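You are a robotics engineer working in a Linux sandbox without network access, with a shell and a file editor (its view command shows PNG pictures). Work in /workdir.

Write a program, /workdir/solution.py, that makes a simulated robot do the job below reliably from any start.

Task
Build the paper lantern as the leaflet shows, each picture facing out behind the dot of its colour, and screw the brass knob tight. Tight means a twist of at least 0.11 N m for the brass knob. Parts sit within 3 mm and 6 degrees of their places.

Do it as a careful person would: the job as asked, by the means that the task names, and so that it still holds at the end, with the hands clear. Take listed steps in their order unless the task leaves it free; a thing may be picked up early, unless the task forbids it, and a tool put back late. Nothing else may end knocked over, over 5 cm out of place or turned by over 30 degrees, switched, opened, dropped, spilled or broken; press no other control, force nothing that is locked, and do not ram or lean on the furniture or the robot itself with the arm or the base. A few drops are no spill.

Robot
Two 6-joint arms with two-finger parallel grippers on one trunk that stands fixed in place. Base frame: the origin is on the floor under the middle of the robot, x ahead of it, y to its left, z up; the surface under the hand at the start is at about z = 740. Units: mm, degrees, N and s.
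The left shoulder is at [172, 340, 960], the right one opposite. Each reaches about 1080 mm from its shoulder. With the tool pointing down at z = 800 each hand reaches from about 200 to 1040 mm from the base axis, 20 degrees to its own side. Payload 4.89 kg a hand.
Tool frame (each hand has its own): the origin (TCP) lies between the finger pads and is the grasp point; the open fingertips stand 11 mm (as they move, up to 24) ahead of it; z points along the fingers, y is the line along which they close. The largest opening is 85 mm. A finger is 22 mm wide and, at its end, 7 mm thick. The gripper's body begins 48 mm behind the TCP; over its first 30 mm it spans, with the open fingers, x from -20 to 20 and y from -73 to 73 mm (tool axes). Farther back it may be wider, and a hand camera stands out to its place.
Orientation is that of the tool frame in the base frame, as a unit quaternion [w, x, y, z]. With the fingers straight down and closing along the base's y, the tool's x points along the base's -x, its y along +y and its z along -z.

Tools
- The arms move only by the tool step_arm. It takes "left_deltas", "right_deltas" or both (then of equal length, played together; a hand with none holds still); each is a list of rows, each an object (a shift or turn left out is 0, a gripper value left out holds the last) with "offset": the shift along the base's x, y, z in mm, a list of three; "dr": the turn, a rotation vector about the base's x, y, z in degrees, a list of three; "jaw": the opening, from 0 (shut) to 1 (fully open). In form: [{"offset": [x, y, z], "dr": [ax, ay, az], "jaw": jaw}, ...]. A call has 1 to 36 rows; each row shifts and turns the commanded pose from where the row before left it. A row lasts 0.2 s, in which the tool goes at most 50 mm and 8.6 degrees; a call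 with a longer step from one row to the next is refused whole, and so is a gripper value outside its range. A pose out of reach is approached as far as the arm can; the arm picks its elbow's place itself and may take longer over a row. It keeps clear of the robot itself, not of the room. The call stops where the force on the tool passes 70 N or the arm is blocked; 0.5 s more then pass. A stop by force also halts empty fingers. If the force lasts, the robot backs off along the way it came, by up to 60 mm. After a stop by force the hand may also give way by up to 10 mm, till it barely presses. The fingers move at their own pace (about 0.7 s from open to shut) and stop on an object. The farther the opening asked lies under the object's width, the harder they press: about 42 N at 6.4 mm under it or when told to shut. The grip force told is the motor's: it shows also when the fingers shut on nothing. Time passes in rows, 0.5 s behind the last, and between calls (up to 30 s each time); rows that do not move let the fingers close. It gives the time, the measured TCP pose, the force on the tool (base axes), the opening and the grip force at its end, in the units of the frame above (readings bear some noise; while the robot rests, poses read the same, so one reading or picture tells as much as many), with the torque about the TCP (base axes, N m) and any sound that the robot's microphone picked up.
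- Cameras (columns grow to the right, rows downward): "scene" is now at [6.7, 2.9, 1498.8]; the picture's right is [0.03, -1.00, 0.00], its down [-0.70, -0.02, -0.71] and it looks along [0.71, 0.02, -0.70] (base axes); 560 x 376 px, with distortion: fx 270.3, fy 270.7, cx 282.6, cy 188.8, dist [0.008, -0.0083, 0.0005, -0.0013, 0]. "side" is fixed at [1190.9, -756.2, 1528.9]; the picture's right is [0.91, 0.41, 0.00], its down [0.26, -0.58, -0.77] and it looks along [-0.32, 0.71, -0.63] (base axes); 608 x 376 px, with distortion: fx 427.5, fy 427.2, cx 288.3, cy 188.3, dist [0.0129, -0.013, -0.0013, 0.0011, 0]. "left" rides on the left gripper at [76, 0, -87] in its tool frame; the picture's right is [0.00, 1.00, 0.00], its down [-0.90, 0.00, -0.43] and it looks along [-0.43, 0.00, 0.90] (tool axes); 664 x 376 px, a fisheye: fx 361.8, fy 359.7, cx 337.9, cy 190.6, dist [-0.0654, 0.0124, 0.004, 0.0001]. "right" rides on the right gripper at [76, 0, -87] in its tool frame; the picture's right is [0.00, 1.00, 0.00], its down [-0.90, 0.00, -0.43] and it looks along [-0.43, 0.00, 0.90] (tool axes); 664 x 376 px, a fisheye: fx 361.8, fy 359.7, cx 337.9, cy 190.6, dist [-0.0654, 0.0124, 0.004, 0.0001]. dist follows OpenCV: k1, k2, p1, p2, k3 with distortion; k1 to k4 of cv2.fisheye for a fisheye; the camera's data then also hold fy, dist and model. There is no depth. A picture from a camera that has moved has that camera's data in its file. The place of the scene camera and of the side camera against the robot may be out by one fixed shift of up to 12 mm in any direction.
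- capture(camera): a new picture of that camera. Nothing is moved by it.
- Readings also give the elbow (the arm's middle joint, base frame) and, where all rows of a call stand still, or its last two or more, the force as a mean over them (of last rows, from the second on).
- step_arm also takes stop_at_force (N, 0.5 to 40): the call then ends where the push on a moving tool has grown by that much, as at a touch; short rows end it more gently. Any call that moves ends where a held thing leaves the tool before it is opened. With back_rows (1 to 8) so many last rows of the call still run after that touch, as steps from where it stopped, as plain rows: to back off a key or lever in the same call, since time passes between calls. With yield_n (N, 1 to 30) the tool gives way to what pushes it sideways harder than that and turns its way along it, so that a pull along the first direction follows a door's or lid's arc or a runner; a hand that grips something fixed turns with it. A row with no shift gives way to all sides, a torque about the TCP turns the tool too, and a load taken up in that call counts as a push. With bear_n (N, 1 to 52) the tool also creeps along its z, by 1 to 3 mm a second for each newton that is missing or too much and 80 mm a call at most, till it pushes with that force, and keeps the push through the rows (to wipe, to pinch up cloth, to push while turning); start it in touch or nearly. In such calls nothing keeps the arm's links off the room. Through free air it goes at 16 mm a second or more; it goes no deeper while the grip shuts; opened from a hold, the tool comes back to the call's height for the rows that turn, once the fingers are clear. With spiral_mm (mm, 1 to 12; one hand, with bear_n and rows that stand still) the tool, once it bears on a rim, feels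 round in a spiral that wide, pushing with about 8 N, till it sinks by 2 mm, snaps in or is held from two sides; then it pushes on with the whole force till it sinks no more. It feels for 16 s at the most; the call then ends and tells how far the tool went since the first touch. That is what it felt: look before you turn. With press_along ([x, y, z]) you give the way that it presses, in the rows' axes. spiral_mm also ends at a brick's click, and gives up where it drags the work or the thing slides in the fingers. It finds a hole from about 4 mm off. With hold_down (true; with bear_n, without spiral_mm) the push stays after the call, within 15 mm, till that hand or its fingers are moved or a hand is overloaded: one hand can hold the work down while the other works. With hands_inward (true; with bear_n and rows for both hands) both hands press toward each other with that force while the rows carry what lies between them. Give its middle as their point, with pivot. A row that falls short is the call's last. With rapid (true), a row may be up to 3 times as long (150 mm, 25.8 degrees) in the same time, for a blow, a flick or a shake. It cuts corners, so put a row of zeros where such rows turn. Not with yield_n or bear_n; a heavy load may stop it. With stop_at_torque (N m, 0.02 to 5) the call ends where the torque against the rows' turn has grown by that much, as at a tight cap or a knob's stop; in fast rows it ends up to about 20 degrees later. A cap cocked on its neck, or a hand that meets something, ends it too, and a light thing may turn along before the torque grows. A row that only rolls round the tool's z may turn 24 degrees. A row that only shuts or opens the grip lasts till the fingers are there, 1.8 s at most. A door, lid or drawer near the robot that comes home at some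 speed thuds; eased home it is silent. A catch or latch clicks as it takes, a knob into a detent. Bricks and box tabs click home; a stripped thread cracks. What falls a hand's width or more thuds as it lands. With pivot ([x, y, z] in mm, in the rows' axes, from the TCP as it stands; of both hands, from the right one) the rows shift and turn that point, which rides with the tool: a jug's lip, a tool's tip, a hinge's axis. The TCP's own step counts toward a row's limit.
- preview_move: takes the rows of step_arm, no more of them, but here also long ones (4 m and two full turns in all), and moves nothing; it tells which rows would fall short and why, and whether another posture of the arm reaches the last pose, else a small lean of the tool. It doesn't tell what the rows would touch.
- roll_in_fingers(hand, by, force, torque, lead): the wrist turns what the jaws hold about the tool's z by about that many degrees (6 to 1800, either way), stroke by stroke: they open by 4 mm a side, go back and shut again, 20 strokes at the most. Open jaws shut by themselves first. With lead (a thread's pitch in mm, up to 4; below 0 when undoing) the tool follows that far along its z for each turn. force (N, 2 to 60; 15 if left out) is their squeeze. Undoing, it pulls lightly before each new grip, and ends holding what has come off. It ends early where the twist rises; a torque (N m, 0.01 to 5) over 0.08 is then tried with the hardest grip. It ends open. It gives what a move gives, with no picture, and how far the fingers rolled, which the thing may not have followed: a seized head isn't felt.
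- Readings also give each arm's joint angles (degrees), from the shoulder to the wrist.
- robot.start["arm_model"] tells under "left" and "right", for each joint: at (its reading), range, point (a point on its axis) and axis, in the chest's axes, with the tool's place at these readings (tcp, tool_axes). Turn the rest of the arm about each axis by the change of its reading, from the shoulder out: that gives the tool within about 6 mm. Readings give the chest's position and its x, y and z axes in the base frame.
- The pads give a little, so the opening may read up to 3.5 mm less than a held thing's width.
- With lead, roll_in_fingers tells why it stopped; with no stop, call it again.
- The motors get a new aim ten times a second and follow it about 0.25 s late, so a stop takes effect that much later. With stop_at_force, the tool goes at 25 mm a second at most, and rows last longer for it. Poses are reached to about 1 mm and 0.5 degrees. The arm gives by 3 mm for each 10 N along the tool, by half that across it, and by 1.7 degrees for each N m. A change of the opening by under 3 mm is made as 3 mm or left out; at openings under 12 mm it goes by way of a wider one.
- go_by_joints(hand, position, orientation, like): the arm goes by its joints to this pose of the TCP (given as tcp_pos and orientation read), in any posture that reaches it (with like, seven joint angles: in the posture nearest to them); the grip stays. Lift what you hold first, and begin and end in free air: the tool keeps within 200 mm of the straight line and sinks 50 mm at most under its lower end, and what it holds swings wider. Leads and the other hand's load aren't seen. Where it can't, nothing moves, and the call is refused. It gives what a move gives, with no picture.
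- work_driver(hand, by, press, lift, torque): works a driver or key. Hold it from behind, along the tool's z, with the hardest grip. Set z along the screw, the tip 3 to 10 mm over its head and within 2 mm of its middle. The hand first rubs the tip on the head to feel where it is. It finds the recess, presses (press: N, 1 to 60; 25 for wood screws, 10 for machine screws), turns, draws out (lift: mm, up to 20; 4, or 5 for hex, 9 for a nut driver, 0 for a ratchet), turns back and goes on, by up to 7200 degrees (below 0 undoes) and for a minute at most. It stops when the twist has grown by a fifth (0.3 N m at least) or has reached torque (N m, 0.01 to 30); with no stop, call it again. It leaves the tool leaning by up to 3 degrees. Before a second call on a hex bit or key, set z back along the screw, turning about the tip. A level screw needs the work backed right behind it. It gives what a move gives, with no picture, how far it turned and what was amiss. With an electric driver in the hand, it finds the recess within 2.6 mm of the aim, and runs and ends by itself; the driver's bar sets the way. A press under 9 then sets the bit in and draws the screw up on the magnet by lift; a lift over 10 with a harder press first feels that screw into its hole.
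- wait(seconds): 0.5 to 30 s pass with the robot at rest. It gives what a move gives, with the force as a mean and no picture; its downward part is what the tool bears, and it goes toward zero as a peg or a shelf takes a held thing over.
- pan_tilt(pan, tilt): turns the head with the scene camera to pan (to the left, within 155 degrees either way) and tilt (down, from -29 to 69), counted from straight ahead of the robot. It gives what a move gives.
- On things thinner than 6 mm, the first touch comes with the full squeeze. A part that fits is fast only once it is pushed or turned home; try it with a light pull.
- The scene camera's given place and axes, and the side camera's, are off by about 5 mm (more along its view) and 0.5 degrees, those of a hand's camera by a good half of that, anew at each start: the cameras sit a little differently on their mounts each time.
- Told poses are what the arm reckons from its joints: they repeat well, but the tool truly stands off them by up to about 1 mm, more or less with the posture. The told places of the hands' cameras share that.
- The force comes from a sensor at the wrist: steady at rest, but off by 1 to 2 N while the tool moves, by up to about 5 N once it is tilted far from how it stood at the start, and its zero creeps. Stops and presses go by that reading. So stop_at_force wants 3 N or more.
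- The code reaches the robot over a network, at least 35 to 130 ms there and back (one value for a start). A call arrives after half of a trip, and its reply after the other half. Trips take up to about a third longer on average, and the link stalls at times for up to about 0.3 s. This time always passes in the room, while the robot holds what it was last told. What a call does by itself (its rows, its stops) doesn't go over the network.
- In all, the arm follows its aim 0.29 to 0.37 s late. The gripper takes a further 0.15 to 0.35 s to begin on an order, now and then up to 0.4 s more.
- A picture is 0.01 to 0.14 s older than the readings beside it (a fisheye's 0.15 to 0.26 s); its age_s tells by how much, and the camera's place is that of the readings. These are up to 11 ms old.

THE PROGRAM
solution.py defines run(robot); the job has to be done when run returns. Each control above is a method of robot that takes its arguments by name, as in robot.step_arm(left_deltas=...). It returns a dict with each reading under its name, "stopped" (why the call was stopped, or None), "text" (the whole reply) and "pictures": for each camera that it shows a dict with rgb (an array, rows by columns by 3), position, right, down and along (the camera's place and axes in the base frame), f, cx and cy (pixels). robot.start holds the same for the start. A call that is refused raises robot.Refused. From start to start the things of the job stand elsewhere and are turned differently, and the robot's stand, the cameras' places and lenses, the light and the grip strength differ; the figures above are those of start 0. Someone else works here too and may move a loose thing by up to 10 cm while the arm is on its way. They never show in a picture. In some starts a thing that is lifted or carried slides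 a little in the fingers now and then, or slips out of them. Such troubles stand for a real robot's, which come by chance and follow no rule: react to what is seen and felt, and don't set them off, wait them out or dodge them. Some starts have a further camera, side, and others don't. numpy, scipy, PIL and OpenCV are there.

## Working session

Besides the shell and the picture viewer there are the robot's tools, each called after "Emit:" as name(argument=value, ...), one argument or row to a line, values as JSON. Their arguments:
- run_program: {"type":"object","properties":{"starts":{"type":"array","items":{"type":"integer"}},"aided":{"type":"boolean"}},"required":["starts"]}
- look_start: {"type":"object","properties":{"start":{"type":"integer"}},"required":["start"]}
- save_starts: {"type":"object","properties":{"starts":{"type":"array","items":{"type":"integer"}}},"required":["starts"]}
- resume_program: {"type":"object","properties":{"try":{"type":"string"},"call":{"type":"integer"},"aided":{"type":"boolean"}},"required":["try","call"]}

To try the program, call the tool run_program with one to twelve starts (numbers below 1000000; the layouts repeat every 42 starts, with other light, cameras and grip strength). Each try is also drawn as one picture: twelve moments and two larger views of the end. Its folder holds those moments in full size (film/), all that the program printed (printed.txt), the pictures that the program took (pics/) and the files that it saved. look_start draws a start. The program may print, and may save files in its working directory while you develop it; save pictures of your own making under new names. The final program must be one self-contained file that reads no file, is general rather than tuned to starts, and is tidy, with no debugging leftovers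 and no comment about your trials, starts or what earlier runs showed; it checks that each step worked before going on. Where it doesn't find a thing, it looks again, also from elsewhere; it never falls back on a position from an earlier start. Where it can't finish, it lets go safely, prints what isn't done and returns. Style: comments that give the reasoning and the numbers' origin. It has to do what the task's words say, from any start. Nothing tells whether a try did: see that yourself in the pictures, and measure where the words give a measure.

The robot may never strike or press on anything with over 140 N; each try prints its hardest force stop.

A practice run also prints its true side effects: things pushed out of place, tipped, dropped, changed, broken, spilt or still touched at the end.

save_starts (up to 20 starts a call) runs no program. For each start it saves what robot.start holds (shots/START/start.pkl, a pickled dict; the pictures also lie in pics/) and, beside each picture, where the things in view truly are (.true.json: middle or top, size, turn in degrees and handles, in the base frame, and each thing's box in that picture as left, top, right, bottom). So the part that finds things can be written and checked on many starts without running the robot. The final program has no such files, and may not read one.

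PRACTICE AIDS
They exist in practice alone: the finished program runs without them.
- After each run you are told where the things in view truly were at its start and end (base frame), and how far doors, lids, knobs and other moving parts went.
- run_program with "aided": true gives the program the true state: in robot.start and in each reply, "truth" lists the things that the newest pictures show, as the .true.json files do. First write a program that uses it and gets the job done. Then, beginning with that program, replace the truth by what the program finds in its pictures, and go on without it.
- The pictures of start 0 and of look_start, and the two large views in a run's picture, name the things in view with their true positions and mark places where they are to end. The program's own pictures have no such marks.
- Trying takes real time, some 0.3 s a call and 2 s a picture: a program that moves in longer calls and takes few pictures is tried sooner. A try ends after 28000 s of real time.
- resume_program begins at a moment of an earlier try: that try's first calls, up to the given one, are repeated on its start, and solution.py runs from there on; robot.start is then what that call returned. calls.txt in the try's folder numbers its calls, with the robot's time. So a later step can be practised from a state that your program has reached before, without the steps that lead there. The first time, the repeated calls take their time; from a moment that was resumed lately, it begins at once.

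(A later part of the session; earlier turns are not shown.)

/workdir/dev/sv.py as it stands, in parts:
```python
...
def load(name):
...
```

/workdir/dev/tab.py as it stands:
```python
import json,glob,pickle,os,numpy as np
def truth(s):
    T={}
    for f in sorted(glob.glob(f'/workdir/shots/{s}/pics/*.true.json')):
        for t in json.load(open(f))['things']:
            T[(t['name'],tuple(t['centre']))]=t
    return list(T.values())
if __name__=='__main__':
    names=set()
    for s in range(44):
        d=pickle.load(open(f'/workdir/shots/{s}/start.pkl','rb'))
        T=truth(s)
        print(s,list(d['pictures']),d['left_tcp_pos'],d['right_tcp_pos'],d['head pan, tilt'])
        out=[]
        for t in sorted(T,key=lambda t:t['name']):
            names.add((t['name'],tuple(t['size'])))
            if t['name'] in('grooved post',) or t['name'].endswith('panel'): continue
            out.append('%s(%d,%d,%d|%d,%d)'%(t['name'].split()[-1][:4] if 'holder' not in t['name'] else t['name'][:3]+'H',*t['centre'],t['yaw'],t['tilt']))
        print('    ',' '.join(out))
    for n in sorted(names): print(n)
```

```bash
cd /workdir/dev/src; cat 60_grips.py 70_survey.py
```

```text
# ----------------------------------------------------------------------------
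# Choosing a hand and a grip
# ----------------------------------------------------------------------------

Grip = collections.namedtuple("Grip", "pose cost blind")
Plan = collections.namedtuple("Plan", "cost hand grip goal place")
NO_PLAN = Plan(np.inf, None, None, None, None)
ROUND, SQUARE = range(0, 360, 20), range(0, 360, 90)


def pinch(width, low, lean):
    """The tool's pose in a thing's frame, with the pads over its axis and their lowest corner at the height low."""
    back = 9.0  # the pads bear this far behind the tips
    height = low + back * np.cos(np.radians(lean)) + 11 * abs(np.sin(np.radians(lean)))
    return shift(z=height) @ fingers_down(0, lean) @ shift(z=back - fingertip(width))


def handle(kind, width, squeeze, spare, low, headings, most_lean, offsets=(0,), spots=(np.eye(4),), best_lean=0):
    """The jaws shut to squeeze under the thing's width and open to spare over it.

    A lean or an offset along the heading buys reach at some cost. Leaning back hides the
    thing's lower end from the camera, which costs more where it has to be fitted in."""
    kind.width, kind.shut, kind.opening = width, max(width - squeeze, 0), width + spare
    kind.grips = [Grip(spot @ turn(z=heading) @ shift(offset) @ pinch(width, low, lean),
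                       ((lean - best_lean) / 20) ** 2 + 3 * abs(offset) / kind.radius, (min(lean, 0) / 10) ** 2)
                  for spot in spots for heading in headings for offset in offsets
                  for lean in range(-most_lean, most_lean + 1, 5)]


# The fingers stay above the candle's ring; they take posts and panels by their upper ends,
# the frame by one bar, the lid by its boss and the knob by its collar. With some lean, the
# camera sees the lower end of a post or panel from the side, which tells better if it has slid.
handle(CANDLE, 38, 6, 24, 14, ROUND, 50, (0, -6))
handle(CHIMNEY, 55, 5, 24, 38, ROUND, 50, (0, -6))
handle(POST, 18, 8, 13, 90, SQUARE, 45, best_lean=10)
handle(PANEL, 4.2, 5, 16, 86, (0, 180), 60, (0, -12, 12), best_lean=15)
handle(FRAME, 22, 8, 20, 1.5, (0, 180), 45, (0, -22, 22), [T @ shift(0, 49) for T in QUARTERS])
handle(LID, 26, 8, 20, 13.5, SQUARE, 50)
handle(KNOB, 24.8, 8, 18, 2, ROUND, 35)
handle(LYING_KNOB, 24.8, 8, 18, 2, (), 0)
# On its side the knob is taken from over its tip, with the fingertips 6 mm past its axis. The
# least angle to that axis, 68 degrees, leaves the fingers' corners 1 mm over the table.
LYING_KNOB.grips = [Grip(shift(-6, 0, 7) @ fingers_down(0, -angle) @ shift(z=-fingertip(24.8)), abs(angle - 103) / 30,
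                         (angle - 68) / 6) for angle in range(68, 135, 5)]


def strain(hand, room, poses, opening):
    """What it costs to stand at these poses with that opening: near the joints' ends, or near other things."""
    joints = [hand.arm.joints(T) for T in poses]
    if any(q is None for q in joints):
        return np.inf
    balls = hand.arm.balls(joints, hand_balls(opening))
    gap = np.min(room.gaps(balls) / np.clip(balls[..., 3] / 12, 1, 4))  # links want more room than fingers
    spare = np.minimum(joints - JOINT_LOW, JOINT_HIGH - joints).min()
    return np.inf if gap < 1 else 6 / gap + 3 * max(1 - spare / 20, 0) ** 2 + abs(joints[0][5]) / 300


def headroom(thing, grip, entry=0.0):
    """How far the tool rises to take its open fingers, or the thing, clear of the place where the thing rests."""
    tips = apply(thing.pose @ grip, [(x, 0, fingertip(thing.kind.opening)) for x in (-11, 11)])[:, 2].min()
    low, high = thing.heights
    return max(high + 14 - tips, LOW_THINGS + 8 - min(low, tips), entry + 15)


class Planner:
    """Plans for one thing among the others as they stand; each tool pose is judged only once."""

    def __init__(self, bench, thing):
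        self.kind, self.known = thing.kind, {}
        self.rooms = {hand: bench.room(hand, thing) for hand in bench.hands}
        self.grips = sorted(thing.kind.grips, key=lambda grip: grip.cost)

    def cost_at(self, hand, pose, grip, entry):
        tool = pose @ grip
        key = hand, entry, *np.round(tool[:3], 2).ravel()
            self.known[key] = np.inf
            if hand.arm.joints(tool) is not None:
                rise = headroom(Thing(self.kind, pose), grip, entry)
                line = [shift(z=z) @ tool for z in (0, rise, rise / 2, 12)]
                self.known[key] = strain(hand, self.rooms[hand], line, self.kind.opening)

    def plan(self, start, place, most=np.inf):
        """The least costly hand, grip and goal for a straight lift from one place and a straight descent into another."""
        best, goals = NO_PLAN, variants(self.kind, place)
        for (grip, cost, blind), hand in itertools.product(self.grips, self.rooms):
            cost += blind * (place.entry > 0)
            if cost < most:
                cost += self.cost_at(hand, start.pose, grip, start.entry)
            for goal in goals:
                if cost < most and cost + self.cost_at(hand, goal, grip, place.entry) < most:
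                    best = Plan(cost + self.cost_at(hand, goal, grip, place.entry), hand, grip, goal, place)
                    most = best.cost
        return best


def variants(kind, place):
    """The poses in a place in which a thing of this kind looks the same."""
    pose = place.pose
    upright = kind is LYING_KNOB and tilt_of(pose) < 45
    return [shift(*pose[:3, 3]) @ turn(z=a) @ shift(*-pose[:3, 3]) @ pose
            for a in range(0, 360, 20 if upright else kind.period or 20)]


def slots_of(holder):
    _, slots, depth = HOLDERS[holder.kind]
    return [Place(holder.pose @ T, depth, (holder,)) for T in slots]


def sockets_of(base):
    return [Place(base.pose @ T, SOCKET_DEPTH, (base,)) for T in SOCKETS]


def stopovers(bench, thing):
    """Places to put a thing down so as to take it anew: free slots and sockets, or free spots of table."""
    if thing.kind in (POST, PANEL):
        places = [place for holder in bench.all(*HOLDERS) if HOLDERS[holder.kind][0] is thing.kind
                  for place in slots_of(holder)] + sockets_of(*bench.all(BASE)) * (thing.kind is POST)
        return [place._replace(pose=place.pose @ T) for place in places
                for T in (QUARTERS if thing.kind is POST else QUARTERS[::2])
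                if all(apart(place.pose, other.pose)[0] > 20 for other in bench.all(thing.kind) if other is not thing)]
    spots = np.array([(x, y, TABLE + 10) for x in range(450, 851, 25) for y in range(-450, 451, 25)], float)
    balls = np.c_[spots, np.zeros(len(spots))][:, None]
    gaps = bench.room(bench.hands[0], thing, floor=0).clearance(balls) - 1.42 * thing.kind.radius
    # Roomy spots at an easy distance from the robot come first, and among those the nearer ones.
    merit = (np.minimum(gaps, 110) - 0.3 * abs(spots[:, 0] - 650)
             - 0.05 * np.linalg.norm(spots - thing.pose[:3, 3], axis=1))
    places = []
    while len(places) < 6 and merit[gaps > 30].max(initial=-np.inf) > -np.inf:
        spot = spots[np.where(gaps > 30, merit, -np.inf).argmax()]
        places.append(spot)
        merit[np.linalg.norm(spots - spot, axis=1) < 120] = -np.inf
    return [Place(standing(x, y, TABLE, yaw) @ thing.kind.rest, 0.0, ()) for x, y, _ in places
            for yaw in range(0, thing.kind.period or 1, 45)]


def choose(bench, thing, seat, later=()):
    """The plan for a thing's next move: to its seat, or to a stopover where that makes it much easier.

    later holds the things that will stand in the lantern by the time this one goes in."""
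    now, start = Planner(bench, thing), thing.place._replace(pose=thing.pose)
    bench.things += later
    then, places = Planner(bench, thing), stopovers(bench, thing)
    del bench.things[len(bench.things) - len(later):]
    best = then.plan(start, seat)
    most = best.cost - 6  # a second pick is worth as much as a lean of 50 degrees
    for place in places:
        second = then.plan(place, seat, most)
        if second.hand:
            first = now.plan(start, place, most - second.cost)
            if first.hand:
                best, most = first, first.cost + second.cost - 0.5
    return best
# ----------------------------------------------------------------------------
# Looking over the table
# ----------------------------------------------------------------------------

SURE = 0.27  # things that are well seen score 0.3 to 0.8 in find, look-alikes up to 0.2
# Measured tints of the panels' plain backs, and the hues (angles from that tint) of the dots and pictures.
PLAIN = np.array([0.22, -0.01])
HUES = {"green": 200, "purple": 80, "red": 10, "yellow": -82}


def walls_at(right, left):
    return [cuboid(1500, 100, 0, 2500, y=y) for y in (right - 100, left + 100)]


def overview(bench, aside=0):
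    """Pictures from high up that cover the table about twice over, each hand taking its own half."""
    views = []
    for hand in bench.hands:
        for x, y, z, lean in ((520, 140, 1120, -10), (730, 140, 1075, -5), (760, 420, 1075, -10), (500, 420, 1110, -10)):
            if bench.travel(hand, shift(x - aside, (y - aside) * hand.arm.side, z) @ fingers_down(0, lean), OPEN):
                views.append(hand.look())
    return views


def table_area(views):
    """Where the middle of a thing can be: 20 mm within the green top's far edge and ends.

    The floor beyond them has the colour of the holders."""
    x, y = np.meshgrid(np.arange(500.0, 1400, 10), np.arange(-900.0, 901, 10), indexing="ij")
    points, green = np.stack([x.ravel(), y.ravel(), np.full(x.size, TABLE)], -1), np.zeros(x.size, bool)
    for view in views:
        green |= view.shows(points) & (view.shares(points, ["table"]) > 0.5)
    green = green.reshape(x.shape)
    depths, widths = x[green.mean(1) > 0.15, 0], y[0, green.mean(0) > 0.17]
    return 250, depths.max(initial=1000) - 20, widths.min(initial=-560) + 20, widths.max(initial=560) - 20


def cover(things):
    """Boxes that keep the things, with some room round them, out of a search for something else."""
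    return [(T, half + 8) for thing in things for T, half, _ in thing.solids]


def near(bench, pose, reach):
    """The part of the table's area that lies within reach of a pose."""
    low, high = np.reshape(bench.area, (2, 2)).T
    return np.clip(pose[:2, 3] + [[-reach], [reach]], low, high).T.ravel()


def discover(bench, kind):
    """The pose of a thing not yet known. What shows faintly is looked at from nearer, then the table from elsewhere."""
    for attempt, aside in enumerate((-50, 70, 120, None)):
        pose, score = find(kind, bench.views, cover(bench.things), bench.area)
        if 0.08 < score < SURE and kind is not LEAFLET:
            view = bench.look_at(np.array(circle(kind.radius + 20, TABLE + 10, *pose[:2, 3])), UP, 250 + kind.radius)
            pose, score = find(kind, [view], cover(bench.things), near(bench, pose, 40))
        if score > SURE - 0.02 * attempt:
            return pose
        if aside is not None:
            bench.views += overview(bench, aside)
    raise Trouble(f"no {kind.name} is to be seen")


def circle_base(bench, hand, base):
    """Five pictures of the base. The more the tool's turn differs between them, the more they tell."""
    options = bench.viewpoints(hand, [aimed(apply(base.pose, (0, 0, BASE_TOP)), *aim) for aim in itertools.product(
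        (280, 310, 350), range(0, 360, 30), (-20, 0, 20))])
    poses = [min(options, key=lambda T: apart(T, fingers_down())[1] + T[2, 3] / 4)] if options else []
    while 0 < len(poses) < 5:
        poses.append(max(options, key=lambda T: min(min(apart(T, other)[1], 100) + 50 * np.linalg.norm(
            T[:3, 2] - other[:3, 2]) for other in poses) - T[2, 3] / 4))
    return [hand.look() for T in sorted(poses, key=lambda T: hand.arm.joints(T)[5]) if bench.travel(hand, T, OPEN)]


def calibrate(hand, base, views):
    """Measure how the camera sits on the hand from its pictures of the base; gives the base's pose for this arm."""
    sights = []
    for view in views:
        if view.hand is hand and view.shows(apply(base.pose, rectangle(66, 66, BASE_TOP))).all():
            ray = unit(base.pose[:3, 3] - view.pose[:3, 3])
            pose = sweep(BASE.shape, [view], [shift(*depth * ray) @ base.pose @ turn(z=a) for a in range(-4, 5, 2)
                                              for depth in range(-8, 9, 4)], 14)
            for _ in range(2):
                pose, support = refine(BASE.shape, [view], pose, [5, 5, 5, 2, 2, 2], reaches=(4, 3, 2, 1.5))
            if support > 0.6:
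                sights.append((view.told, inv(view.pose) @ pose))
    if len(sights) < 4:
        raise Trouble(f"the {hand.name} camera does not get a good sight of the base")

    def misfits(values):
        """Six values move the camera and six the base. Each misfit is divided by what may be expected of it."""
        rows = [values / [4, 4, 4, 0.4, 0.4, 0.4, 20, 20, 1, 0.1, 0.1, 10]]
        for told, seen in sights:
            error = inv(base.pose @ small_move(values[6:])) @ told @ small_move(values[:6]) @ seen
            rows += [error[:3, 3] / 0.7, rotvec(error) / [0.25, 0.25, 0.1] / (np.linalg.norm(seen[:3, 3]) / 300) ** 2]
        return np.concatenate(rows)

    values = optimize.least_squares(misfits, np.zeros(12), loss="soft_l1").x
    hand.camera_error = small_move(values[:6])
    return base.pose @ shift(*values[6:9]) @ turn(z=values[11])


def colour_at(views, points, normal, blocks):
    """The tint of a flat patch, counted from the plain one, and how well it was seen (1 is a good sight)."""
    total, weight = np.zeros(2), 1e-6
    for view in views:
        facing = unit(view.pose[:3, 3] - points.mean(0)) @ normal
        seen = view.shows(points, blocks)
        if facing > 0.2 and seen.mean() > 0.3:
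            worth = seen.mean() ** 2 * min(facing / 0.5, 1) * 300 / np.linalg.norm(view.pose[:3, 3] - points.mean(0))
            total += worth * (sample(view.tints, view.pixels(points[seen])[None])[0, :, :2].mean(0) - PLAIN)
            weight += worth
    return total / weight, weight


def name_colours(tints):
    """The four colours' names, shared out over four tints so that the hues agree best."""
    hues = np.radians(list(HUES.values()))
    match = unit(np.array(tints)) @ [np.cos(hues), np.sin(hues)]
    return [list(HUES)[k] for k in optimize.linear_sum_assignment(match, maximize=True)[1]]


def read_dots(base, views):
    """For each colour, the turn from the base's x to its dot."""
    tints = [colour_at(views, apply(base.pose @ T, circle(2.5, DOT[2], DOT[0])), UP, [])[0] for T in QUARTERS]
    return dict(zip(name_colours(tints), QUARTERS))


def read_picture(bench, panel, views):
    """Turn a panel's pose so that its picture faces along -y; gives the picture's tint."""
    window = [(x, -2.2, z) for x in range(-30, 31, 4) for z in range(28, 91, 4)]
    faces = [(apply(panel.pose @ T, window), -(panel.pose @ T)[:3, 1]) for T in QUARTERS[::2]]
    tried = []
    for _ in range(5):
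        tints, weights = zip(*(colour_at(views, *face, bench.blocks(panel)) for face in faces))
        # Pictures lie 0.25 and more from the plain tint, backs under 0.08.
        strengths = np.linalg.norm(tints, axis=1)
        front = np.argmax(strengths)
        if strengths[front] > 0.13 and weights[front] > 0.5:
            panel.pose = panel.pose @ QUARTERS[2 * front]
            return tints[front]
        points, normal = faces[front if strengths[front] > 0.13 else np.argmin(weights)]
        tried.append(bench.look_at(points, normal, 250, panel, tried=tried))
        views.append(tried[-1])
    raise Trouble("a panel's picture cannot be made out")


def dark_line(view, face, blocks):
    """For the post's face at +x of this pose: how much darker (log) a line near its middle is, and its width in pixels."""
    points = apply(face, [[(9, y, z) for y in range(-7, 8)] for z in range(30, 119, 4)])
    seen = view.shows(points.reshape(-1, 3), blocks).reshape(points.shape[:2]).all(1)
    if seen.sum() < 6 or (view.pose[:3, 3] - points[0, 0]) @ face[:3, 0] < 0:
        return 0.0, 0.0
    pixels = view.pixels(points[seen])
    profile = np.median(sample(view.tints, pixels)[..., 2], 0)
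    across = unit(pixels[-1, 7] - pixels[0, 7])[::-1] * [1, -1]
    return (max(min(profile[:k].max(), profile[k + 1:].max()) - profile[k] for k in range(4, 11)),
            np.median(abs((pixels[:, -1] - pixels[:, 0]) @ across)))


def read_grooves(bench, post, views):
    """Turn a post's pose so that its grooves face along x and y. Of two opposite faces just one has a groove."""
    blocks, votes, tried, fresh = bench.blocks(post), np.zeros(4), [], list(views)
    while True:
        for view in fresh:
            pose = sweep(post.kind.shape, [view], [post.pose], 4, blocks)
            pose, support = refine(post.kind.shape, [view], pose, [1, 1, 0, 0, 0, 1], blocks)
            if support > 0.55:
                # Grain makes lines up to 0.24, from close by under 0.15. Most grooves make 0.5 and more.
                darkness, width = np.transpose([dark_line(view, pose @ T, blocks) for T in QUARTERS])
                votes += np.clip((darkness - 0.24) / 0.25, 0, 1) - 0.4 * ((width > 16) & (darkness < 0.15))
        way = votes[:2] - votes[2:]
        if abs(way).min() > 1.1 or len(tried) == 6:
            break
        faces = np.array([post.pose @ T for k, T in enumerate(QUARTERS) if abs(way[k % 2]) <= 1.1])
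        points = np.concatenate([apply(face, [(9.5, 0, z) for z in range(30, 119, 20)]) for face in faces])
        fresh = [bench.look_at(points, np.repeat(faces[:, :3, 0], 5, 0), 210, tried=tried)]
        tried += fresh
        views += fresh
    if abs(way).min() < 0.35:
        raise Trouble("a post's grooves cannot be made out")
    post.kind, post.pose = POST, post.pose @ turn(z=np.degrees(np.arctan2(*np.sign(way)[::-1])) - 45)


def survey(bench):
    """Find every thing, which way the posts and panels face, and the dots; gives the dots."""
    for hand in bench.hands:
        hand.rise(max(1110 - hand.pose[2, 3], 0))
    # Until it is found, the leaflet, 270 mm high, may stand anywhere before the robot.
    bench.unknown, bench.walls = [cuboid(535, 420, TABLE, TABLE + 270, x=765)], walls_at(-560, 560)
    bench.views = overview(bench)
    bench.area = table_area(bench.views)
    bench.walls = walls_at(bench.area[2] - 50, bench.area[3] + 50)  # a wall may stand behind either end of the table
    for kind in (BASE, LEAFLET):
        bench.things.append(Thing(kind, discover(bench, kind)))
    base, leaflet = bench.things
    bench.unknown = [slab(TABLE + 140)]  # no part is taller than a post in its holder
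    close = [view for hand in bench.hands[::-1] for view in circle_base(bench, hand, base)]
    poses = [calibrate(hand, base, close + bench.views) for hand in bench.hands]
    base.pose = between(*poses, 0.5)
    base.pose[2, 3] = TABLE
    base.place = Place(base.pose, 0.0, ())
    for hand, pose in zip(bench.hands, poses):
        hand.arm_error = shift(*(base.pose - pose)[:3, 3])
    leaflet.pose = settle(LEAFLET, bench.views, [leaflet.pose @ turn(z=a) for a in (0, -1, 1)], 8, [])[0]
    for kind, part in ((POST_HOLDER, PLAIN_POST), (PANEL_HOLDER, PANEL), (PANEL_HOLDER, PANEL)):
        holder = Thing(kind, discover(bench, filled(kind, [(part, T) for T in HOLDERS[kind][1]])))
        bench.things += [holder] + [Thing(part, place.pose, place) for place in slots_of(holder)]
    for kind in (FRAME, LID, CANDLE, CHIMNEY, LYING_KNOB):
        bench.things.append(Thing(kind, discover(bench, kind)))
    bench.unknown = []
    views, bench.views = bench.views, []
    for post in bench.all(PLAIN_POST):
        read_grooves(bench, post, views)
    panels = bench.all(PANEL)
    for panel, colour in zip(panels, name_colours([read_picture(bench, panel, views) for panel in panels])):
        panel.name = f"{colour} panel"
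    return read_dots(base, close)
```

```bash
cd /workdir/dev/src; cat 75_watch.py 80_moves.py
```

```text
# ----------------------------------------------------------------------------
# Keeping track of things at close range
# ----------------------------------------------------------------------------

SEEN = 0.56  # close up, 0.65 and more of a thing's outline lies on edges; 0.5 at most where it is not there


def group_of(bench, thing):
    """The things that move as one with this one, the leading one first, and the kind that they form."""
    holders = [support for support in thing.place.supports if support.kind in HOLDERS]
    if not holders:
        return [thing], thing.kind
    holder = holders[0]
    parts = [part for part in bench.things if holder in part.place.supports]
    return [holder, *parts], filled(holder.kind, [(part.kind, inv(holder.pose) @ part.pose) for part in parts])


def move_group(group, pose):
    motion = pose @ inv(group[0].pose)
    for thing in group:
        thing.pose = motion @ thing.pose


def confirm(bench, thing, view, reach):
    """Measure the pose of a resting thing anew; raises Lost where the view does not show it there."""
    group, kind = group_of(bench, thing)
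    turns = (0, -4, 4) if kind.period and kind.radius < 50 else (0,)
    guesses = [group[0].pose @ inv(kind.rest) @ turn(z=a) for a in turns]
    pose, support = settle(kind, [view], guesses, reach, bench.blocks(*group))
    if support > SEEN:
        move_group(group, pose)
    if support > SEEN and len(group) > 1:
        # A part has about a millimetre of play in its slot.
        thing.pose, support = refine(thing.kind.shape, [view], thing.pose, [0.7, 0.7, 0, 0.5, 0.5, 1.5],
                                     bench.blocks(thing))
    if support <= SEEN:
        raise Lost(f"the {thing.name} is not where it was")


def search(bench, thing):
    """Find a thing that has been moved: round its last place first, then all over the table."""
    group, kind = group_of(bench, thing)
    others = [other for other in bench.things if other not in group]
    x, y = group[0].pose[:2, 3]
    reach = 130 + kind.radius  # it may have been moved by 100 mm
    bench.unknown = [cuboid(reach, reach, TABLE, TABLE + np.ptp(thing.heights) + 10, x, y, is_round=True)]
    around = np.array([point for radius in (50, 110) for point in circle(radius, TABLE + 5, x, y)])
    views = []
    for attempt in range(6):
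        if attempt < 4:
            views.append(bench.look_at(around, UP, 330, *group, tried=views))
            area = near(bench, group[0].pose, reach)
        else:
            views += overview(bench, 70 * (attempt - 4))
            area = bench.area
        pose, score = find(kind, views, cover(others), area)
        if score > SURE and attempt > 0:
            move_group(group, pose)
            bench.unknown = []
            return
    raise Trouble(f"the {thing.name} is nowhere to be seen")


def look_at_lantern(bench, hand):
    """A picture whose pose, and with it the hand's, is corrected by where it shows the fixed base."""
    view, (base,) = hand.look(), bench.all(BASE)
    seen, _ = refine(BASE.shape, [view], base.pose, [1.2, 1.2, 1, 0.15, 0.15, 0.2], bench.blocks(base),
                     reaches=(4, 3, 2, 1.5))
    view.correction = hand.correction = base.pose @ inv(seen) @ hand.correction
    if hand.load:
        hand.load.pose = hand.pose @ inv(hand.grip)
    return view


def follow(bench, part, views):
    """Measure a built-in part anew, which may have shifted within its play; gives whether it was seen."""
    spreads = [0.7, 0.7, 0.2, 0.5, 0.5, 2] if part.kind in (POST, PANEL) else [1.5, 1.5, 0.5, 0.5, 0.5, 1.5]
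    shape, blocks = part.kind.shape, bench.blocks(part)
    near, far = (refine(shape, views, T, spreads, blocks) for T in (part.pose, sweep(shape, views, [part.pose], 5, blocks)))
    pose, support = far if far[1] > near[1] + 0.04 else near
    if support > SEEN:
        part.pose = pose
    return support > SEEN


def measure_grip(bench, hand, view):
    """Measure how the held thing sits: it can slide down along the pads and swing between them."""
    thing, blocks = hand.load, bench.blocks(hand.load)
    shape, pads = thing.kind.shape, hand.pose @ shift(z=fingertip(hand.gap) - 9)
    pose, _ = refine(shape, [view], thing.pose, [0, 0.5, 0, 0.7, 0, 0.7], blocks, pads)
    # The camera looks along the pads, so only the edges that run across the picture tell of a slide.
    points, _, normals, lengths = shape.outline(view, inv(view.pose) @ pose, blocks)
    weights = lengths * normals[:, 1] ** 2
    drops, drifts = np.array(list(itertools.product(np.arange(-2, 15, 0.4), np.arange(-1.5, 1.6, 0.5)))).T
    slides = np.outer(drifts, unit(np.cross(pads[:3, 1], UP))) - np.outer(drops, UP)
    hang = np.linalg.norm((pose - pads)[:3, 3] @ pads[:3, ::2])
    options = []
    for angle in np.arange(-16, 16.1, 0.4):
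        swung = pads @ turn(y=angle) @ inv(pads) @ pose
        scores = view.edginess(view.pixels(apply(swung, points) + slides[:, None]), normals) @ weights
        # Its weight pulls the thing down, and keeps what hangs far below the pads from swinging.
        scores *= 1 - 0.008 * abs(drops) - 0.06 * abs(drifts) - (0.004 + 0.0009 * hang) * abs(angle)
        options.append((scores.max(), shift(*slides[scores.argmax()]) @ swung))
    pose, support = refine(shape, [view], max(options, key=lambda option: option[0])[1], [1, 0.5, 1, 0.7, 1.5, 0.7],
                           blocks, pads)
    if support > 0.45:
        thing.pose, hand.grip = pose, inv(pose) @ hand.pose


def sway(place, before):
    """The level motion that takes a place's mouth along with its supports, from their poses `before`."""
    old, new = [], []
    for support, pose in zip(place.supports, before):
        height = place.pose[2, 3] + place.entry - pose[2, 3]
        corners = rectangle(support.kind.radius, support.kind.radius, height)
        old += list(apply(pose, corners) @ [1, 1j, 0])
        new += list(apply(support.pose, corners) @ [1, 1j, 0])
    middle, moved = np.mean(old), np.mean(new)
    angle = np.angle(np.sum((np.array(new) - moved) * np.conj(np.array(old) - middle)), deg=True)
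    return standing(moved.real, moved.imag, 0, angle) @ shift(-middle.real, -middle.imag)
# ----------------------------------------------------------------------------
# Taking and placing
# ----------------------------------------------------------------------------

TOUCH = 4.0  # N; the force reading is off by up to 2 N while the tool moves
# The tightest fit, panel in groove, has 0.6 mm of play to each side: taps 0.9 mm apart cannot miss it.
TAPS = sorted(itertools.product(0.9 * np.arange(-2, 3), repeat=2), key=lambda tap: np.hypot(tap[0], 1.1 * tap[1]))[:21]


def take(bench, thing, plan):
    """Pick a thing up and lift it clear, looking at it on the way down."""
    hand, kind = plan.hand, thing.kind
    rise = headroom(thing, plan.grip)
    if not bench.travel(hand, shift(z=rise) @ thing.pose @ plan.grip, kind.opening):
        raise Trouble(f"there is no free way to the {thing.name}")
    confirm(bench, thing, hand.look(), 8)
    hand.move(shift(z=rise - 2) @ thing.pose @ plan.grip)
    if hand.feel(shift(z=3) @ thing.pose @ plan.grip, 5, 1.5 * TOUCH):
        raise Lost(f"the fingers met something on their way to the {thing.name}")
    confirm(bench, thing, hand.look(), 4)
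    hand.move(thing.pose @ plan.grip)
    # The closing pads centre the thing and square it up; the other errors stay in the grip.
    error = inv(thing.pose @ plan.grip) @ hand.pose
    hand.jaw(kind.shut)
    if not hand.holds(thing):
        raise Lost(f"the fingers closed to {hand.gap:.0f} mm, not on the {thing.name}")
    hand.load, hand.grip = thing, plan.grip @ shift(error[0, 3], 0, error[2, 3]) @ turn(y=rotvec(error)[1])
    rise = headroom(thing, plan.grip, thing.place.entry)
    if hand.feel(shift(z=rise) @ thing.pose @ hand.grip, 5, 20):
        raise Trouble(f"the {thing.name} does not come free")
    thing.place = Place(thing.pose, 0.0, ())


def aim(bench, hand, place, goal):
    """Look at the held thing and at its place; gives the pose in which it should meet the place's mouth."""
    in_lantern = any(support.kind not in HOLDERS for support in place.supports)
    view = look_at_lantern(bench, hand) if in_lantern else hand.look()
    measure_grip(bench, hand, view)
    before = [support.place.pose if in_lantern else support.pose for support in place.supports]
    for support in place.supports:
        if support.kind in HOLDERS:
            confirm(bench, support, view, 4)
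        elif support.kind is not BASE:
            follow(bench, support, [view])
    return sway(place, before) @ goal if place.supports else goal


def feel_in(hand, mouth, goal, entry, rim):
    """Lower the held thing through the mouth of its place, which it would meet at the height rim over the goal.

    Gives whether it went in. Its height rests on the measured grip, so it only serves to tell rim from floor."""
    def lower(pose, to, step, force):
        return hand.feel(shift(z=to) @ pose @ hand.grip, step, force)

    def height():
        return hand.load.pose[2, 3] - goal[2, 3]

    # Each short step takes out the error that the one before has left.
    if any(lower(mouth, *stage, TOUCH) for stage in ((rim + 4, 5), (rim + 2, 1), (max(entry - 8, -3), 1))):
        if entry and height() > max(rim - entry / 2, entry - 4):
            return False
    if height() > 15:
        lower(goal, 4, 5, 3 * TOUCH)  # grooves rub
    for _ in range(2):
        if height() > 1 or apart(hand.load.pose, goal)[0] > 1.5:
            lower(goal, -3, 1, 1.5 * TOUCH)
    return not entry or height() < rim - entry / 2


def has_caught(bench, hand, lid):
    """Whether the held knob has caught on its thread: then a light pull takes the lid along."""
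    low = hand.pose
    pose, _ = refine(LID.shape, [hand.look()], lid.pose, [1.5, 1.5, 1.5, 0.5, 0.5, 1], bench.blocks(lid))
    # The lid stays in the frame, into which it sinks by 7 mm. The first move may only take the push off.
    for _ in range(2):
        hand.move(shift(z=4) @ low)
    view = hand.look()
    stayed, came = (refine(LID.shape, [view], T, [0.5, 0.5, 0.3, 0.3, 0.3, 0.3], bench.blocks(lid), reaches=[1.5])[1]
                    for T in (pose, shift(*(hand.pose - low)[:3, 3]) @ pose))
    if stayed > came + 0.1:
        return False
    hand.feel(shift(z=-3) @ low, 1, TOUCH)
    return True


def let_go(hand):
    """Open the fingers and rise clear of what they held."""
    thing, hand.load = hand.load, None
    hand.jaw(thing.kind.opening)
    hand.rise(headroom(thing, hand.grip))


def put(bench, hand, place, goal):
    """Carry the held thing to a place, feel it in and let go."""
    thing = hand.load
    if not bench.travel(hand, shift(z=headroom(Thing(thing.kind, goal), hand.grip, place.entry)) @ goal @ hand.grip):
        raise Trouble(f"there is no free way for the {thing.name}")
    highest = -np.inf  # of the tool at a touch, which shows a slide that the pictures have missed
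    for count, (a, b) in enumerate(TAPS[:1] + TAPS):
        if count % 5 == 1 or not count:
            mouth = aim(bench, hand, place, goal)
        rim = place.entry + np.clip(highest - (goal @ hand.grip)[2, 3] - place.entry, 0, 12)
        # Along its own plane a panel is led by the posts' tapered tops, so its second search is a turn.
        tap = shift(y=a) @ (turn(z=np.degrees(b / PITCH)) if thing.kind is PANEL else shift(b))
        entered = feel_in(hand, mouth @ tap, goal @ tap, place.entry, rim)
        if place.supports and place.supports[0].kind is LID:
            entered = has_caught(bench, hand, *place.supports)  # the knob sinks too little for its height to tell
        if entered:
            let_go(hand)
            thing.pose, thing.place = goal, place._replace(pose=goal)
            return
        highest = max(highest, hand.pose[2, 3])
        hand.rise(max(highest, (goal @ hand.grip)[2, 3] + rim) + 7 - hand.pose[2, 3])
    raise Trouble(f"the {thing.name} does not go in")


def recover(bench, hand, thing, trouble, origin):
    """After a failed move: put a held thing back, or find one that is lost."""
    if hand.load:
        try:
            put(bench, hand, origin, origin.pose)
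        except Lost as further:
            trouble = further
    if isinstance(trouble, Lost):
        hand.jaw(thing.kind.opening)
        hand.rise(max(thing.heights[1] + 50 - hand.pose[2, 3], 20))
        search(bench, thing)


def install(bench, thing, seat, later=()):
    """Bring a thing to its seat and see that it stands there. With `later`, only as far as a stopover."""
    for _ in range(8):
        plan = choose(bench, thing, seat, later)
        if not plan.hand:
            raise Trouble(f"no hand can bring the {thing.name} to its place")
        if later and plan.place is seat:
            return
        origin = thing.place._replace(pose=thing.pose)
        try:
            take(bench, thing, plan)
            put(bench, plan.hand, plan.place, plan.goal)
            if plan.place is seat:
                view = look_at_lantern(bench, plan.hand)
                for support in seat.supports:
                    if support.kind is not BASE:
                        follow(bench, support, [view])
                if not follow(bench, thing, [view]):
                    raise Lost(f"the {thing.name} is not seen in its place")
                return
        except Trouble as trouble:
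            print(f"Trying again: {trouble}.")
            recover(bench, plan.hand, thing, trouble, origin)
    raise Trouble(f"the {thing.name} could not be put in")
```

```bash
cd /workdir/dev/src; cat 85_knob.py 89_job.py; cat ../ed.py
```

```text
# ----------------------------------------------------------------------------
# Screwing the knob on
# ----------------------------------------------------------------------------

THREAD, TURNS = 1.0, 6  # mm a turn, and turns from the thread's start to the lid, as measured
# N m. On the lid the twist rises to a level of 0.15 to 0.2, over the 0.11 that is asked, and
# about 15 degrees on it climbs by 0.1 a degree. The reading is good to about 0.03.
SEATED, FIRM = 0.14, 0.24


def wrist_stroke(bench, knob):
    """A hand, and its grips from the start to the end of a clockwise stroke round the lantern's axis.

    No stroke is near a half turn, so each new grip centres the wobbly lantern in another direction."""
    planner, axis, options = Planner(bench, knob), knob.place.pose @ shift(z=-THREAD * TURNS), []
    for hand, lean, span, first in itertools.product(bench.hands, range(0, 36, 5), (270, 120, 90, 60), range(0, 360, 15)):
        grips = [turn(z=a) @ pinch(KNOB.width, 3, lean) for a in np.arange(first, first - span - 1, -7.5)]
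        costs = [planner.cost_at(hand, axis, grip, 0.0) for grip in grips[::2]]
        if max(costs) < np.inf and np.abs(np.diff([hand.arm.joints(axis @ grip) for grip in grips[::2]], axis=0)).max() < 40:
            options.append((max(costs) / 3 + lean / 10 + 240 / span, hand, [axis @ grip for grip in grips]))
    if not options:
        raise Trouble("no hand can turn the knob")
    return min(options, key=lambda option: option[0])[1:]


def tighten(hand, stroke, zero):
    """Turn degree by degree, as the twist cannot be stopped in time in a quick row; gives whether it is tight."""
    poses = [between(A, B, share) for A, B in zip(stroke[:7], stroke[1:]) for share in np.arange(7) / 7]
    twists = []
    for A, B in zip(poses, poses[1:]):
        # From pose to pose and not from the measured one, whose errors would add up against the held knob.
        hand.play([{"offset": list((B - A)[:3, 3]), "dr": list(rotvec(B @ inv(A)))}])
        twists.append(hand.torque[2] - zero)
        if twists[-1] > FIRM or len(twists) > 20 and min(twists[-20:]) > SEATED:
            return True
    return False


def spin(hand, stroke, pace):
    """Turn through a stroke at this pace (degrees a row); gives whether the twist has risen on the way."""
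    # The hand sinks a little more than the thread, which presses the knob on with about 2 N.
    sinking = [shift(z=-z) @ T for z, T in zip(np.linspace(0, 1, len(stroke)), stroke)]
    return bool(hand.play(hand.rows(sinking[1:], angle=pace), stop_at_torque=0.08))


def turn_back(hand, stroke):
    here = np.argmin([apart(hand.pose, T)[1] for T in stroke])
    if np.allclose(stroke[0][:3, 2], -UP):
        # Only the last joint turns, so the way back may be quick.
        hand.play(hand.rows(stroke[:here + 1:3][::-1], angle=25) + [{}, {}], rapid=True)
    else:
        hand.move(*stroke[here::-1])
    if apart(hand.pose, stroke[0])[0] > 1.5:
        hand.move(stroke[0])


def screw(bench, knob):
    """Turn the knob from above, stroke by stroke, until it is tight."""
    knob.kind = KNOB
    hand, stroke = wrist_stroke(bench, knob)
    if not bench.travel(hand, shift(z=headroom(knob, inv(knob.pose) @ stroke[0])) @ stroke[0], KNOB.opening):
        raise Trouble("there is no free way to the knob")
    if not follow(bench, knob, [look_at_lantern(bench, hand)]):
        raise Lost("the knob does not stand on the lid")
    if hand.feel(shift(*(knob.pose - knob.place.pose)[:2, 3]) @ stroke[0], 5, TOUCH):
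        raise Lost("the fingers met something on their way to the knob")
    span, seated, tight = 7.5 * (len(stroke) - 1), False, False
    for turned in np.arange(0, 2 * TURNS * 360, span):
        zero = hand.torque[2]
        hand.jaw(KNOB.shut)
        held = hand.holds(knob)
        if held and seated:
            seated, tight = False, tighten(hand, stroke, zero)
        elif held:
            seated = spin(hand, stroke, 8.0 if turned + span < TURNS * 360 - 40 else 2.6)
        hand.jaw(KNOB.opening)
        if tight or not held:
            break
        turn_back(hand, stroke)
    hand.rise(60)
    if not tight:
        raise Trouble("the knob does not get tight")
    knob.pose = knob.place.pose @ shift(z=-THREAD * TURNS)
# ----------------------------------------------------------------------------
# The job
# ----------------------------------------------------------------------------

def build(bench, dots, done):
    """The leaflet's steps. Heights and the depths of the fits are from the kit's measured sizes."""
    base, candle, chimney, frame, lid, knob = (bench.all(kind)[0] for kind in (
        BASE, CANDLE, CHIMNEY, FRAME, LID, LYING_KNOB))
    posts, panels = bench.all(POST), {panel.name.split()[0]: panel for panel in bench.all(PANEL)}
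    sockets = sorted(sockets_of(base), key=lambda place: -place.pose[0, 3])  # the near posts would be in the way
    sides = {colour: base.pose @ dots[colour] @ turn(z=90) @ shift(0, -PITCH, BASE_TOP) for colour in HUES}
    top = {frame: Place(base.pose @ shift(z=128), 9.0, tuple(posts)),
           lid: Place(base.pose @ shift(z=131.5), 7.0, (frame,)),
           knob: Place(base.pose @ shift(z=163), 4.0, (lid,))}

    def step(thing, seat):
        if thing not in done:
            install(bench, thing, seat)
            done.append(thing)

    # A part that the grown lantern would put out of reach is fetched nearer while it can be.
    later = [Thing(POST, place.pose) for place in sockets] + [Thing(PANEL, pose) for pose in sides.values()]
    for thing, seat in top.items():
        if not done:
            install(bench, thing, seat, later)
        later = later + [Thing(thing.kind, seat.pose)]
    for thing in (candle, chimney):
        step(thing, Place(base.pose @ shift(z=BASE_TOP), 8.0, (base,)))
    for socket in sockets[sum(post in done for post in posts):]:
        step(min((post for post in posts if post not in done),
                 key=lambda post: Planner(bench, post).plan(post.place._replace(pose=post.pose), socket).cost), socket)
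    for colour in ("green", "purple", "red", "yellow"):
        beside = sorted(posts, key=lambda post: apart(post.pose, sides[colour])[0])[:2]
        step(panels[colour], Place(sides[colour], 110.5, tuple(beside)))
    for thing, seat in top.items():
        step(thing, seat)
    screw(bench, knob)


def run(robot):
    bench, done = Bench(robot), []
    try:
        build(bench, survey(bench), done)
        print("The lantern is built and its knob is tight.")
    except (Trouble, robot.Refused) as trouble:
        print(f"Not finished: {trouble}. Put in so far: {', '.join(thing.name for thing in done) or 'nothing'}.")
    for hand in bench.hands:
        bench.park(hand)
def sub(f,a,b):
    p='/workdir/dev/src/'+f; s=open(p).read(); assert s.count(a)==1,(f,a,s.count(a)); open(p,'w').write(s.replace(a,b))
def rep(f,start,end,new):
    p='/workdir/dev/src/'+f; s=open(p).read(); a=s.index(start); b=s.index(end,a) if end else len(s); open(p,'w').write(s[:a]+new+s[b:])
```

```bash
cd /workdir/dev; cat t_plan.py; cat /tmp/r.py; python -c "
import pickle
d=pickle.load(open('/workdir/shots/12/start.pkl','rb'))
for k,v in d['arm_model']['left'].items(): print(k,v)
"; cat ../shots/12/pics/*scene.true.json | head -c 3000
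```

```text
"""Dry run of the whole build on true layouts: no pictures, no physics; checks reach, paths and gaps."""
exec(open('/workdir/dev/vdev.py').read())
from tab import truth
import json
class FR:
    class Refused(Exception): pass
BASES=json.load(open('/workdir/dev/bases.json'))
def world(s):
    fr=FR(); fr.start=pickle.load(open(f'/workdir/shots/{s}/start.pkl','rb')); b=Bench(fr); T=truth(s)
    P=np.array([t['centre'] for t in T if t['name'].endswith('post')]); d=np.linalg.svd(P-P.mean(0))[2][0]
    x,y=BASES[str(s)]; B=standing(x,y,TABLE,90 if P[0,1]>y else -90); b.things.append(Thing(BASE,B))
    H=Thing(POST_HOLDER,standing(*P.mean(0)[:2],TABLE,np.degrees(np.arctan2(d[1],d[0]))-90)); b.things.append(H); holders=[H]
    for t in T:
        if t['name'].endswith('panel') and t['name'].split()[0] in('red','green'):
            holders.append(Thing(PANEL_HOLDER,true_pose(t)@shift(54,0,-6))); holders[-1].pose[2,3]=TABLE; b.things.append(holders[-1])
    slots=[p for h in holders for p in slots_of(h)]
    for t in T:
        for k,K in KINDS.items():
            if t['name'].endswith(k) and 'holder' not in k and k!='base':
                th=Thing(K,true_pose(t)); b.things.append(th)
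                if K in (POST,PANEL): th.place=min(slots,key=lambda p:apart(p.pose,th.pose)[0])._replace(pose=th.pose)
                if K is PANEL: th.name=t['name'].split()[0]+' panel'
    if not b.all(LEAFLET): b.things.append(Thing(LEAFLET,B@shift(0,360,0)))
    b.walls=[(B@shift(k*780,0,0),np.array([100,900,900]),False) for k in (1,-1)]
    for h in b.hands: h.told=h.parking; h.joints=h.arm.joints(h.pose); h.gap=85
    dots={c:turn(z=a-90) for c,a in (('green',180),('purple',270),('red',90),('yellow',0))}
    return b,dots
OUT=[]; ST=dict(rows=0)
def play(s,rows,**o):
    b=ST['b']; ST['rows']+=len(rows)+5
    for r in rows:
        T=s.told.copy(); T=turn(*r.get('dr',(0,0,0)))@T; T[:3,3]=s.told[:3,3]+r.get('offset',np.zeros(3))
        lim=3 if o.get('rapid') else 1
        assert np.linalg.norm(r.get('offset',0))<=50*lim and np.linalg.norm(r.get('dr',0))<=8.6*lim,r
        q=s.arm.joints(T,4.5)
        if q is None: OUT.append('!!range%s'%np.round(s.arm.joints(T,999) if s.arm.joints(T,999) is not None else s.joints*1000)); q=s.joints
        if np.abs(q-s.joints).max()>30: OUT.append('!!jump')
        s.told,s.joints=T,q
        if 'jaw' in r: s.gap=max(r['jaw']*OPEN,ST['w'])
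        if s.load: s.load.pose=s.pose@inv(s.grip)
        if ST.get('trav'):
            B=s.arm.balls(q,s.balls()); G=b.room(s,s.load).gaps(B)[0]; g=G.min()
            if np.linalg.norm(r.get('offset',np.zeros(3))[:2])>3:
                ST['gap']=min(ST['gap'],g)
                if g<5: OUT.append('<%d:%.0f@%s>'%(G.argmin(),g,np.round(B[0,G.argmin()])))
        if o.get('stop_at_torque'):
            ST['turned']+=np.linalg.norm(r['dr'])
            if ST['turned']>2160: s.torque=np.array([0,0,.2]); return 'torque'
def feel(s,T,step,force):
    T=T.copy(); hit=False
    if s.load and ST.get('goal') is not None:
        low=ST['goal'][2,3]-(T@inv(s.grip))[2,3]
        if low>0: T[2,3]+=low; hit=True
    s.play(s.rows([T],step,2.0)); return hit
Hand.play=play; Hand.feel=feel; Hand.look=lambda s:None
confirm=measure_grip=look_at_lantern=lambda *a:None
follow=has_caught=tighten=lambda *a:True
def wrap(n,pre=None,post=None,owner=None):
    f=getattr(owner,n) if owner else globals()[n]
    def g(*a,**k):
        if pre: pre(*a,**k)
        r=f(*a,**k)
        if post: post(r,*a,**k)
        return r
    setattr(owner,n,g) if owner else globals().update({n:g})
wrap('take',lambda b,t,p:(ST.update(w=t.kind.width,goal=None),OUT.append('%s:%s%d%s'%(t.name[:2],p.hand.name[0],round(np.degrees(np.arcsin(-p.grip[2,0]))),'' if p.place.entry and p.place.pose[2,3]>TABLE+7.5 or t.kind is POST and p.place.supports[0].kind is BASE else '*'))))
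wrap('put',lambda b,h,p,g:ST.update(goal=g))
wrap('wrist_stroke',None,lambda r,*a:(ST.update(w=24.8),OUT.append('screw:%s%d/%d'%(r[0].name[0],round(180-tilt_of(r[1][0])),7.5*(len(r[1])-1)))))
wrap('travel',lambda *a:ST.update(trav=1),lambda *a:ST.update(trav=0),Bench)
def recover(b,h,t,trouble,o): raise trouble
if __name__=='__main__':
    for s in (map(int,sys.argv[1:]) if sys.argv[1:] else range(42)):
        b,dots=world(s); OUT.clear(); t0=time.time(); ST.update(b=b,rows=0,gap=99,turned=0,w=0)
        try: build(b,dots,[]); [b.park(h) for h in b.hands]
        except Trouble as e: OUT.append('!!'+str(e))
        print(s,'%d,%d'%tuple(b.things[0].pose[:2,3]),' '.join(OUT),'gap %.0f rows %d %.0fs'%(ST['gap'],ST['rows'],time.time()-t0),flush=True)
__name__='x'
exec(open('/workdir/dev/t_plan.py').read())
for s,K in ((35,CANDLE),(12,FRAME),(40,FRAME)):
    b,dots=world(s); t=b.all(K)[0]; L=b.all(LEAFLET)[0]
    print('layout',s,'thing',t.pose[:2,3],round(yaw_of(t.pose)),'base',b.things[0].pose[:2,3],'leaflet',L.pose[:2,3],round(yaw_of(L.pose)))
    print('  ',[(o.name[:6],*np.round(o.pose[:2,3]).astype(int).tolist()) for o in b.things if o.kind not in (POST,PANEL)])
    for h in b.hands:
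        room=b.room(h,t); res=[]
        for g in K.grips:
            T=t.pose@g.pose; q=h.arm.joints(T)
            if q is None: continue
            B=h.arm.balls([q],hand_balls(K.opening)); G=room.gaps(B)[0]; big=B[0,:,3]>20
            res.append((G[big].min(),np.flatnonzero(big)[G[big].argmin()],G[~big].min(),round(np.degrees(np.arcsin(-g.pose[2,0]))),round(yaw_of(T@turn(y=180))),np.round(q)))
        res.sort(key=lambda r:-r[0])
        for r in res[:4]: print('   ',h.name,'%.1f ball %d fingers %.1f lean %d head %d'%r[:5],r[5])
at [-53.95, -40.08, 0.0, 134.67, 94.56, 90.02, -53.93]
range [[-170.0, 170.0], [-95.0, 112.0], [0.0, 0.0], [2.0, 164.0], [-66.0, 273.0], [-170.0, 170.0], [-175.0, 175.0]]
point [[60.0, 420.0, 0.0], [171.6, 338.8, 0.0], [171.6, 338.8, 0.0], [-95.4, 194.7, 325.2], [134.6, 510.6, 293.8], [237.3, 435.8, 293.8], [296.1, 516.6, 193.8]]
axis [[0.0, 0.0, -1.0], [-0.8085, 0.5886, 0.0], [0.0, 0.0, 0.0], [-0.8085, 0.5886, 0.0], [0.8085, -0.5886, 0.0], [0.5886, 0.8085, -0.0006], [0.0007, 0.0002, 1.0]]
slides [False, False, False, False, False, False, False]
tcp [296.0, 516.6, 51.7]
tool_axes [[-1.0, -0.0003, 0.0007], [-0.0003, 1.0, -0.0002], [-0.0007, -0.0002, -1.0]]
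{"time_s": 0.0, "things": [{"name": "battery candle", "centre": [669.0, 198.0, 765.0], "size": [38.0, 38.0, 50.0], "yaw": 26.0, "tilt": 0, "foot_top_z": [740.0, 790.0], "box": [229, 194, 239, 206]}, {"name": "frosted glass chimney", "centre": [1014.0, 144.0, 773.0], "size": [55.0, 55.0, 66.0], "yaw": -89.0, "tilt": 0, "foot_top_z": [740.0, 806.0], "box": [247, 140, 259, 157]}, {"name": "grooved post", "centre": [928.0, 393.0, 812.0], "size": [18.0, 18.0, 130.0], "yaw": 115.0, "tilt": 0, "foot_top_z": [747.0, 877.0], "box": [195, 141, 201, 162]}, {"name": "grooved post", "centre": [883.0, 371.0, 812.0], "size": [18.0, 18.0, 130.0], "yaw": 25.0, "tilt": 0, "foot_top_z": [747.0, 877.0], "box": [196, 147, 204, 169]}, {"name": "grooved post", "centre": [838.0, 350.0, 812.0], "size": [18.0, 18.0, 130.0], "yaw": -65.0, "tilt": 0, "foot_top_z": [747.0, 877.0], "box": [199, 153, 205, 173]}, {"name": "grooved post", "centre": [793.0, 328.0, 812.0], "size": [18.0, 18.0, 130.0], "yaw": 25.0, "tilt": 0, "foot_top_z": [747.0, 877.0], "box": [201, 159, 212, 181]}, {"name": "yellow ginkgo panel", "centre": [955.0, -391.0, 800.0], "size": [85.0, 4.0, 108.0], "yaw": 66.0, "tilt": 0, "foot_top_z": [746.0, 854.0], "box": [350, 140, 371, 158]}, {"name": "red maple panel", "centre": [674.0, -420.0, 800.0], "size": [85.0, 4.0, 108.0], "yaw": 83.0, "tilt": 0, "foot_top_z": [746.0, 854.0], "box": [370, 181, 398, 198]}, {"name": "green bamboo panel", "centre": [912.0, -490.0, 800.0], "size": [85.0, 4.0, 108.0], "yaw": 66.0, "tilt": 0, "foot_top_z": [746.0, 854.0], "box": [372, 145, 395, 163]}, {"name": "purple violet panel", "centre": [688.0, -313.0, 800.0], "size": [85.0, 4.0, 108.0], "yaw": 83.0, "tilt": 0, "foot_top_z": [746.0, 854.0], "box": [344, 178, 370, 195]}, {"name": "top frame", "centre":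 [1052.0, -129.0, 745.0], "size": [120.0, 120.0, 11.0], "yaw": 165.0, "tilt": 0, "foot_top_z": [740.0, 751.0], "box": [292, 139, 318, 158]}, {"name": "lantern lid", "centre": [539.0, 273.0, 757.0], "size": [84.0, 84.0, 35.0], "yaw": 19.0, "tilt": 0, "foot_top_z": [740.0, 775.0], "box": [199, 215, 223, 239]}, {"name": "brass knob", "centre": [653.0, -43.0, 751.0], "size": [25.0, 25.0, 33.0], "yaw": -90.0, "tilt": 103, "foot_top_z": [733.0, 769.0]}, {"name": "panel holder", "centre": [681.0, -367.0, 754.0], "size": [216.0, 48.0, 28.0], "yaw": 83.0, "tilt": 0, "foot_top_z": [740.0, 768.0], "box": [340, 190, 395, 206]}, {"name": "leaflet", "centre": [510.0, -121.0, 873.0], "size": [420.0, 193.0, 265.0], "yaw": 87.0, "tilt": 0, "foot_top_z": [740.0, 1005.0], "box": [249, 195, 397, 260]}, {"name": "panel holder", "centre": [934.0, -441.0, 754.0], "size": [216.0, 48.0, 28.0], "yaw": 66.0, "tilt": 0, "foot_top_z": [740.0, 768.0], "box": [346, 151, 393, 171]}]}
```

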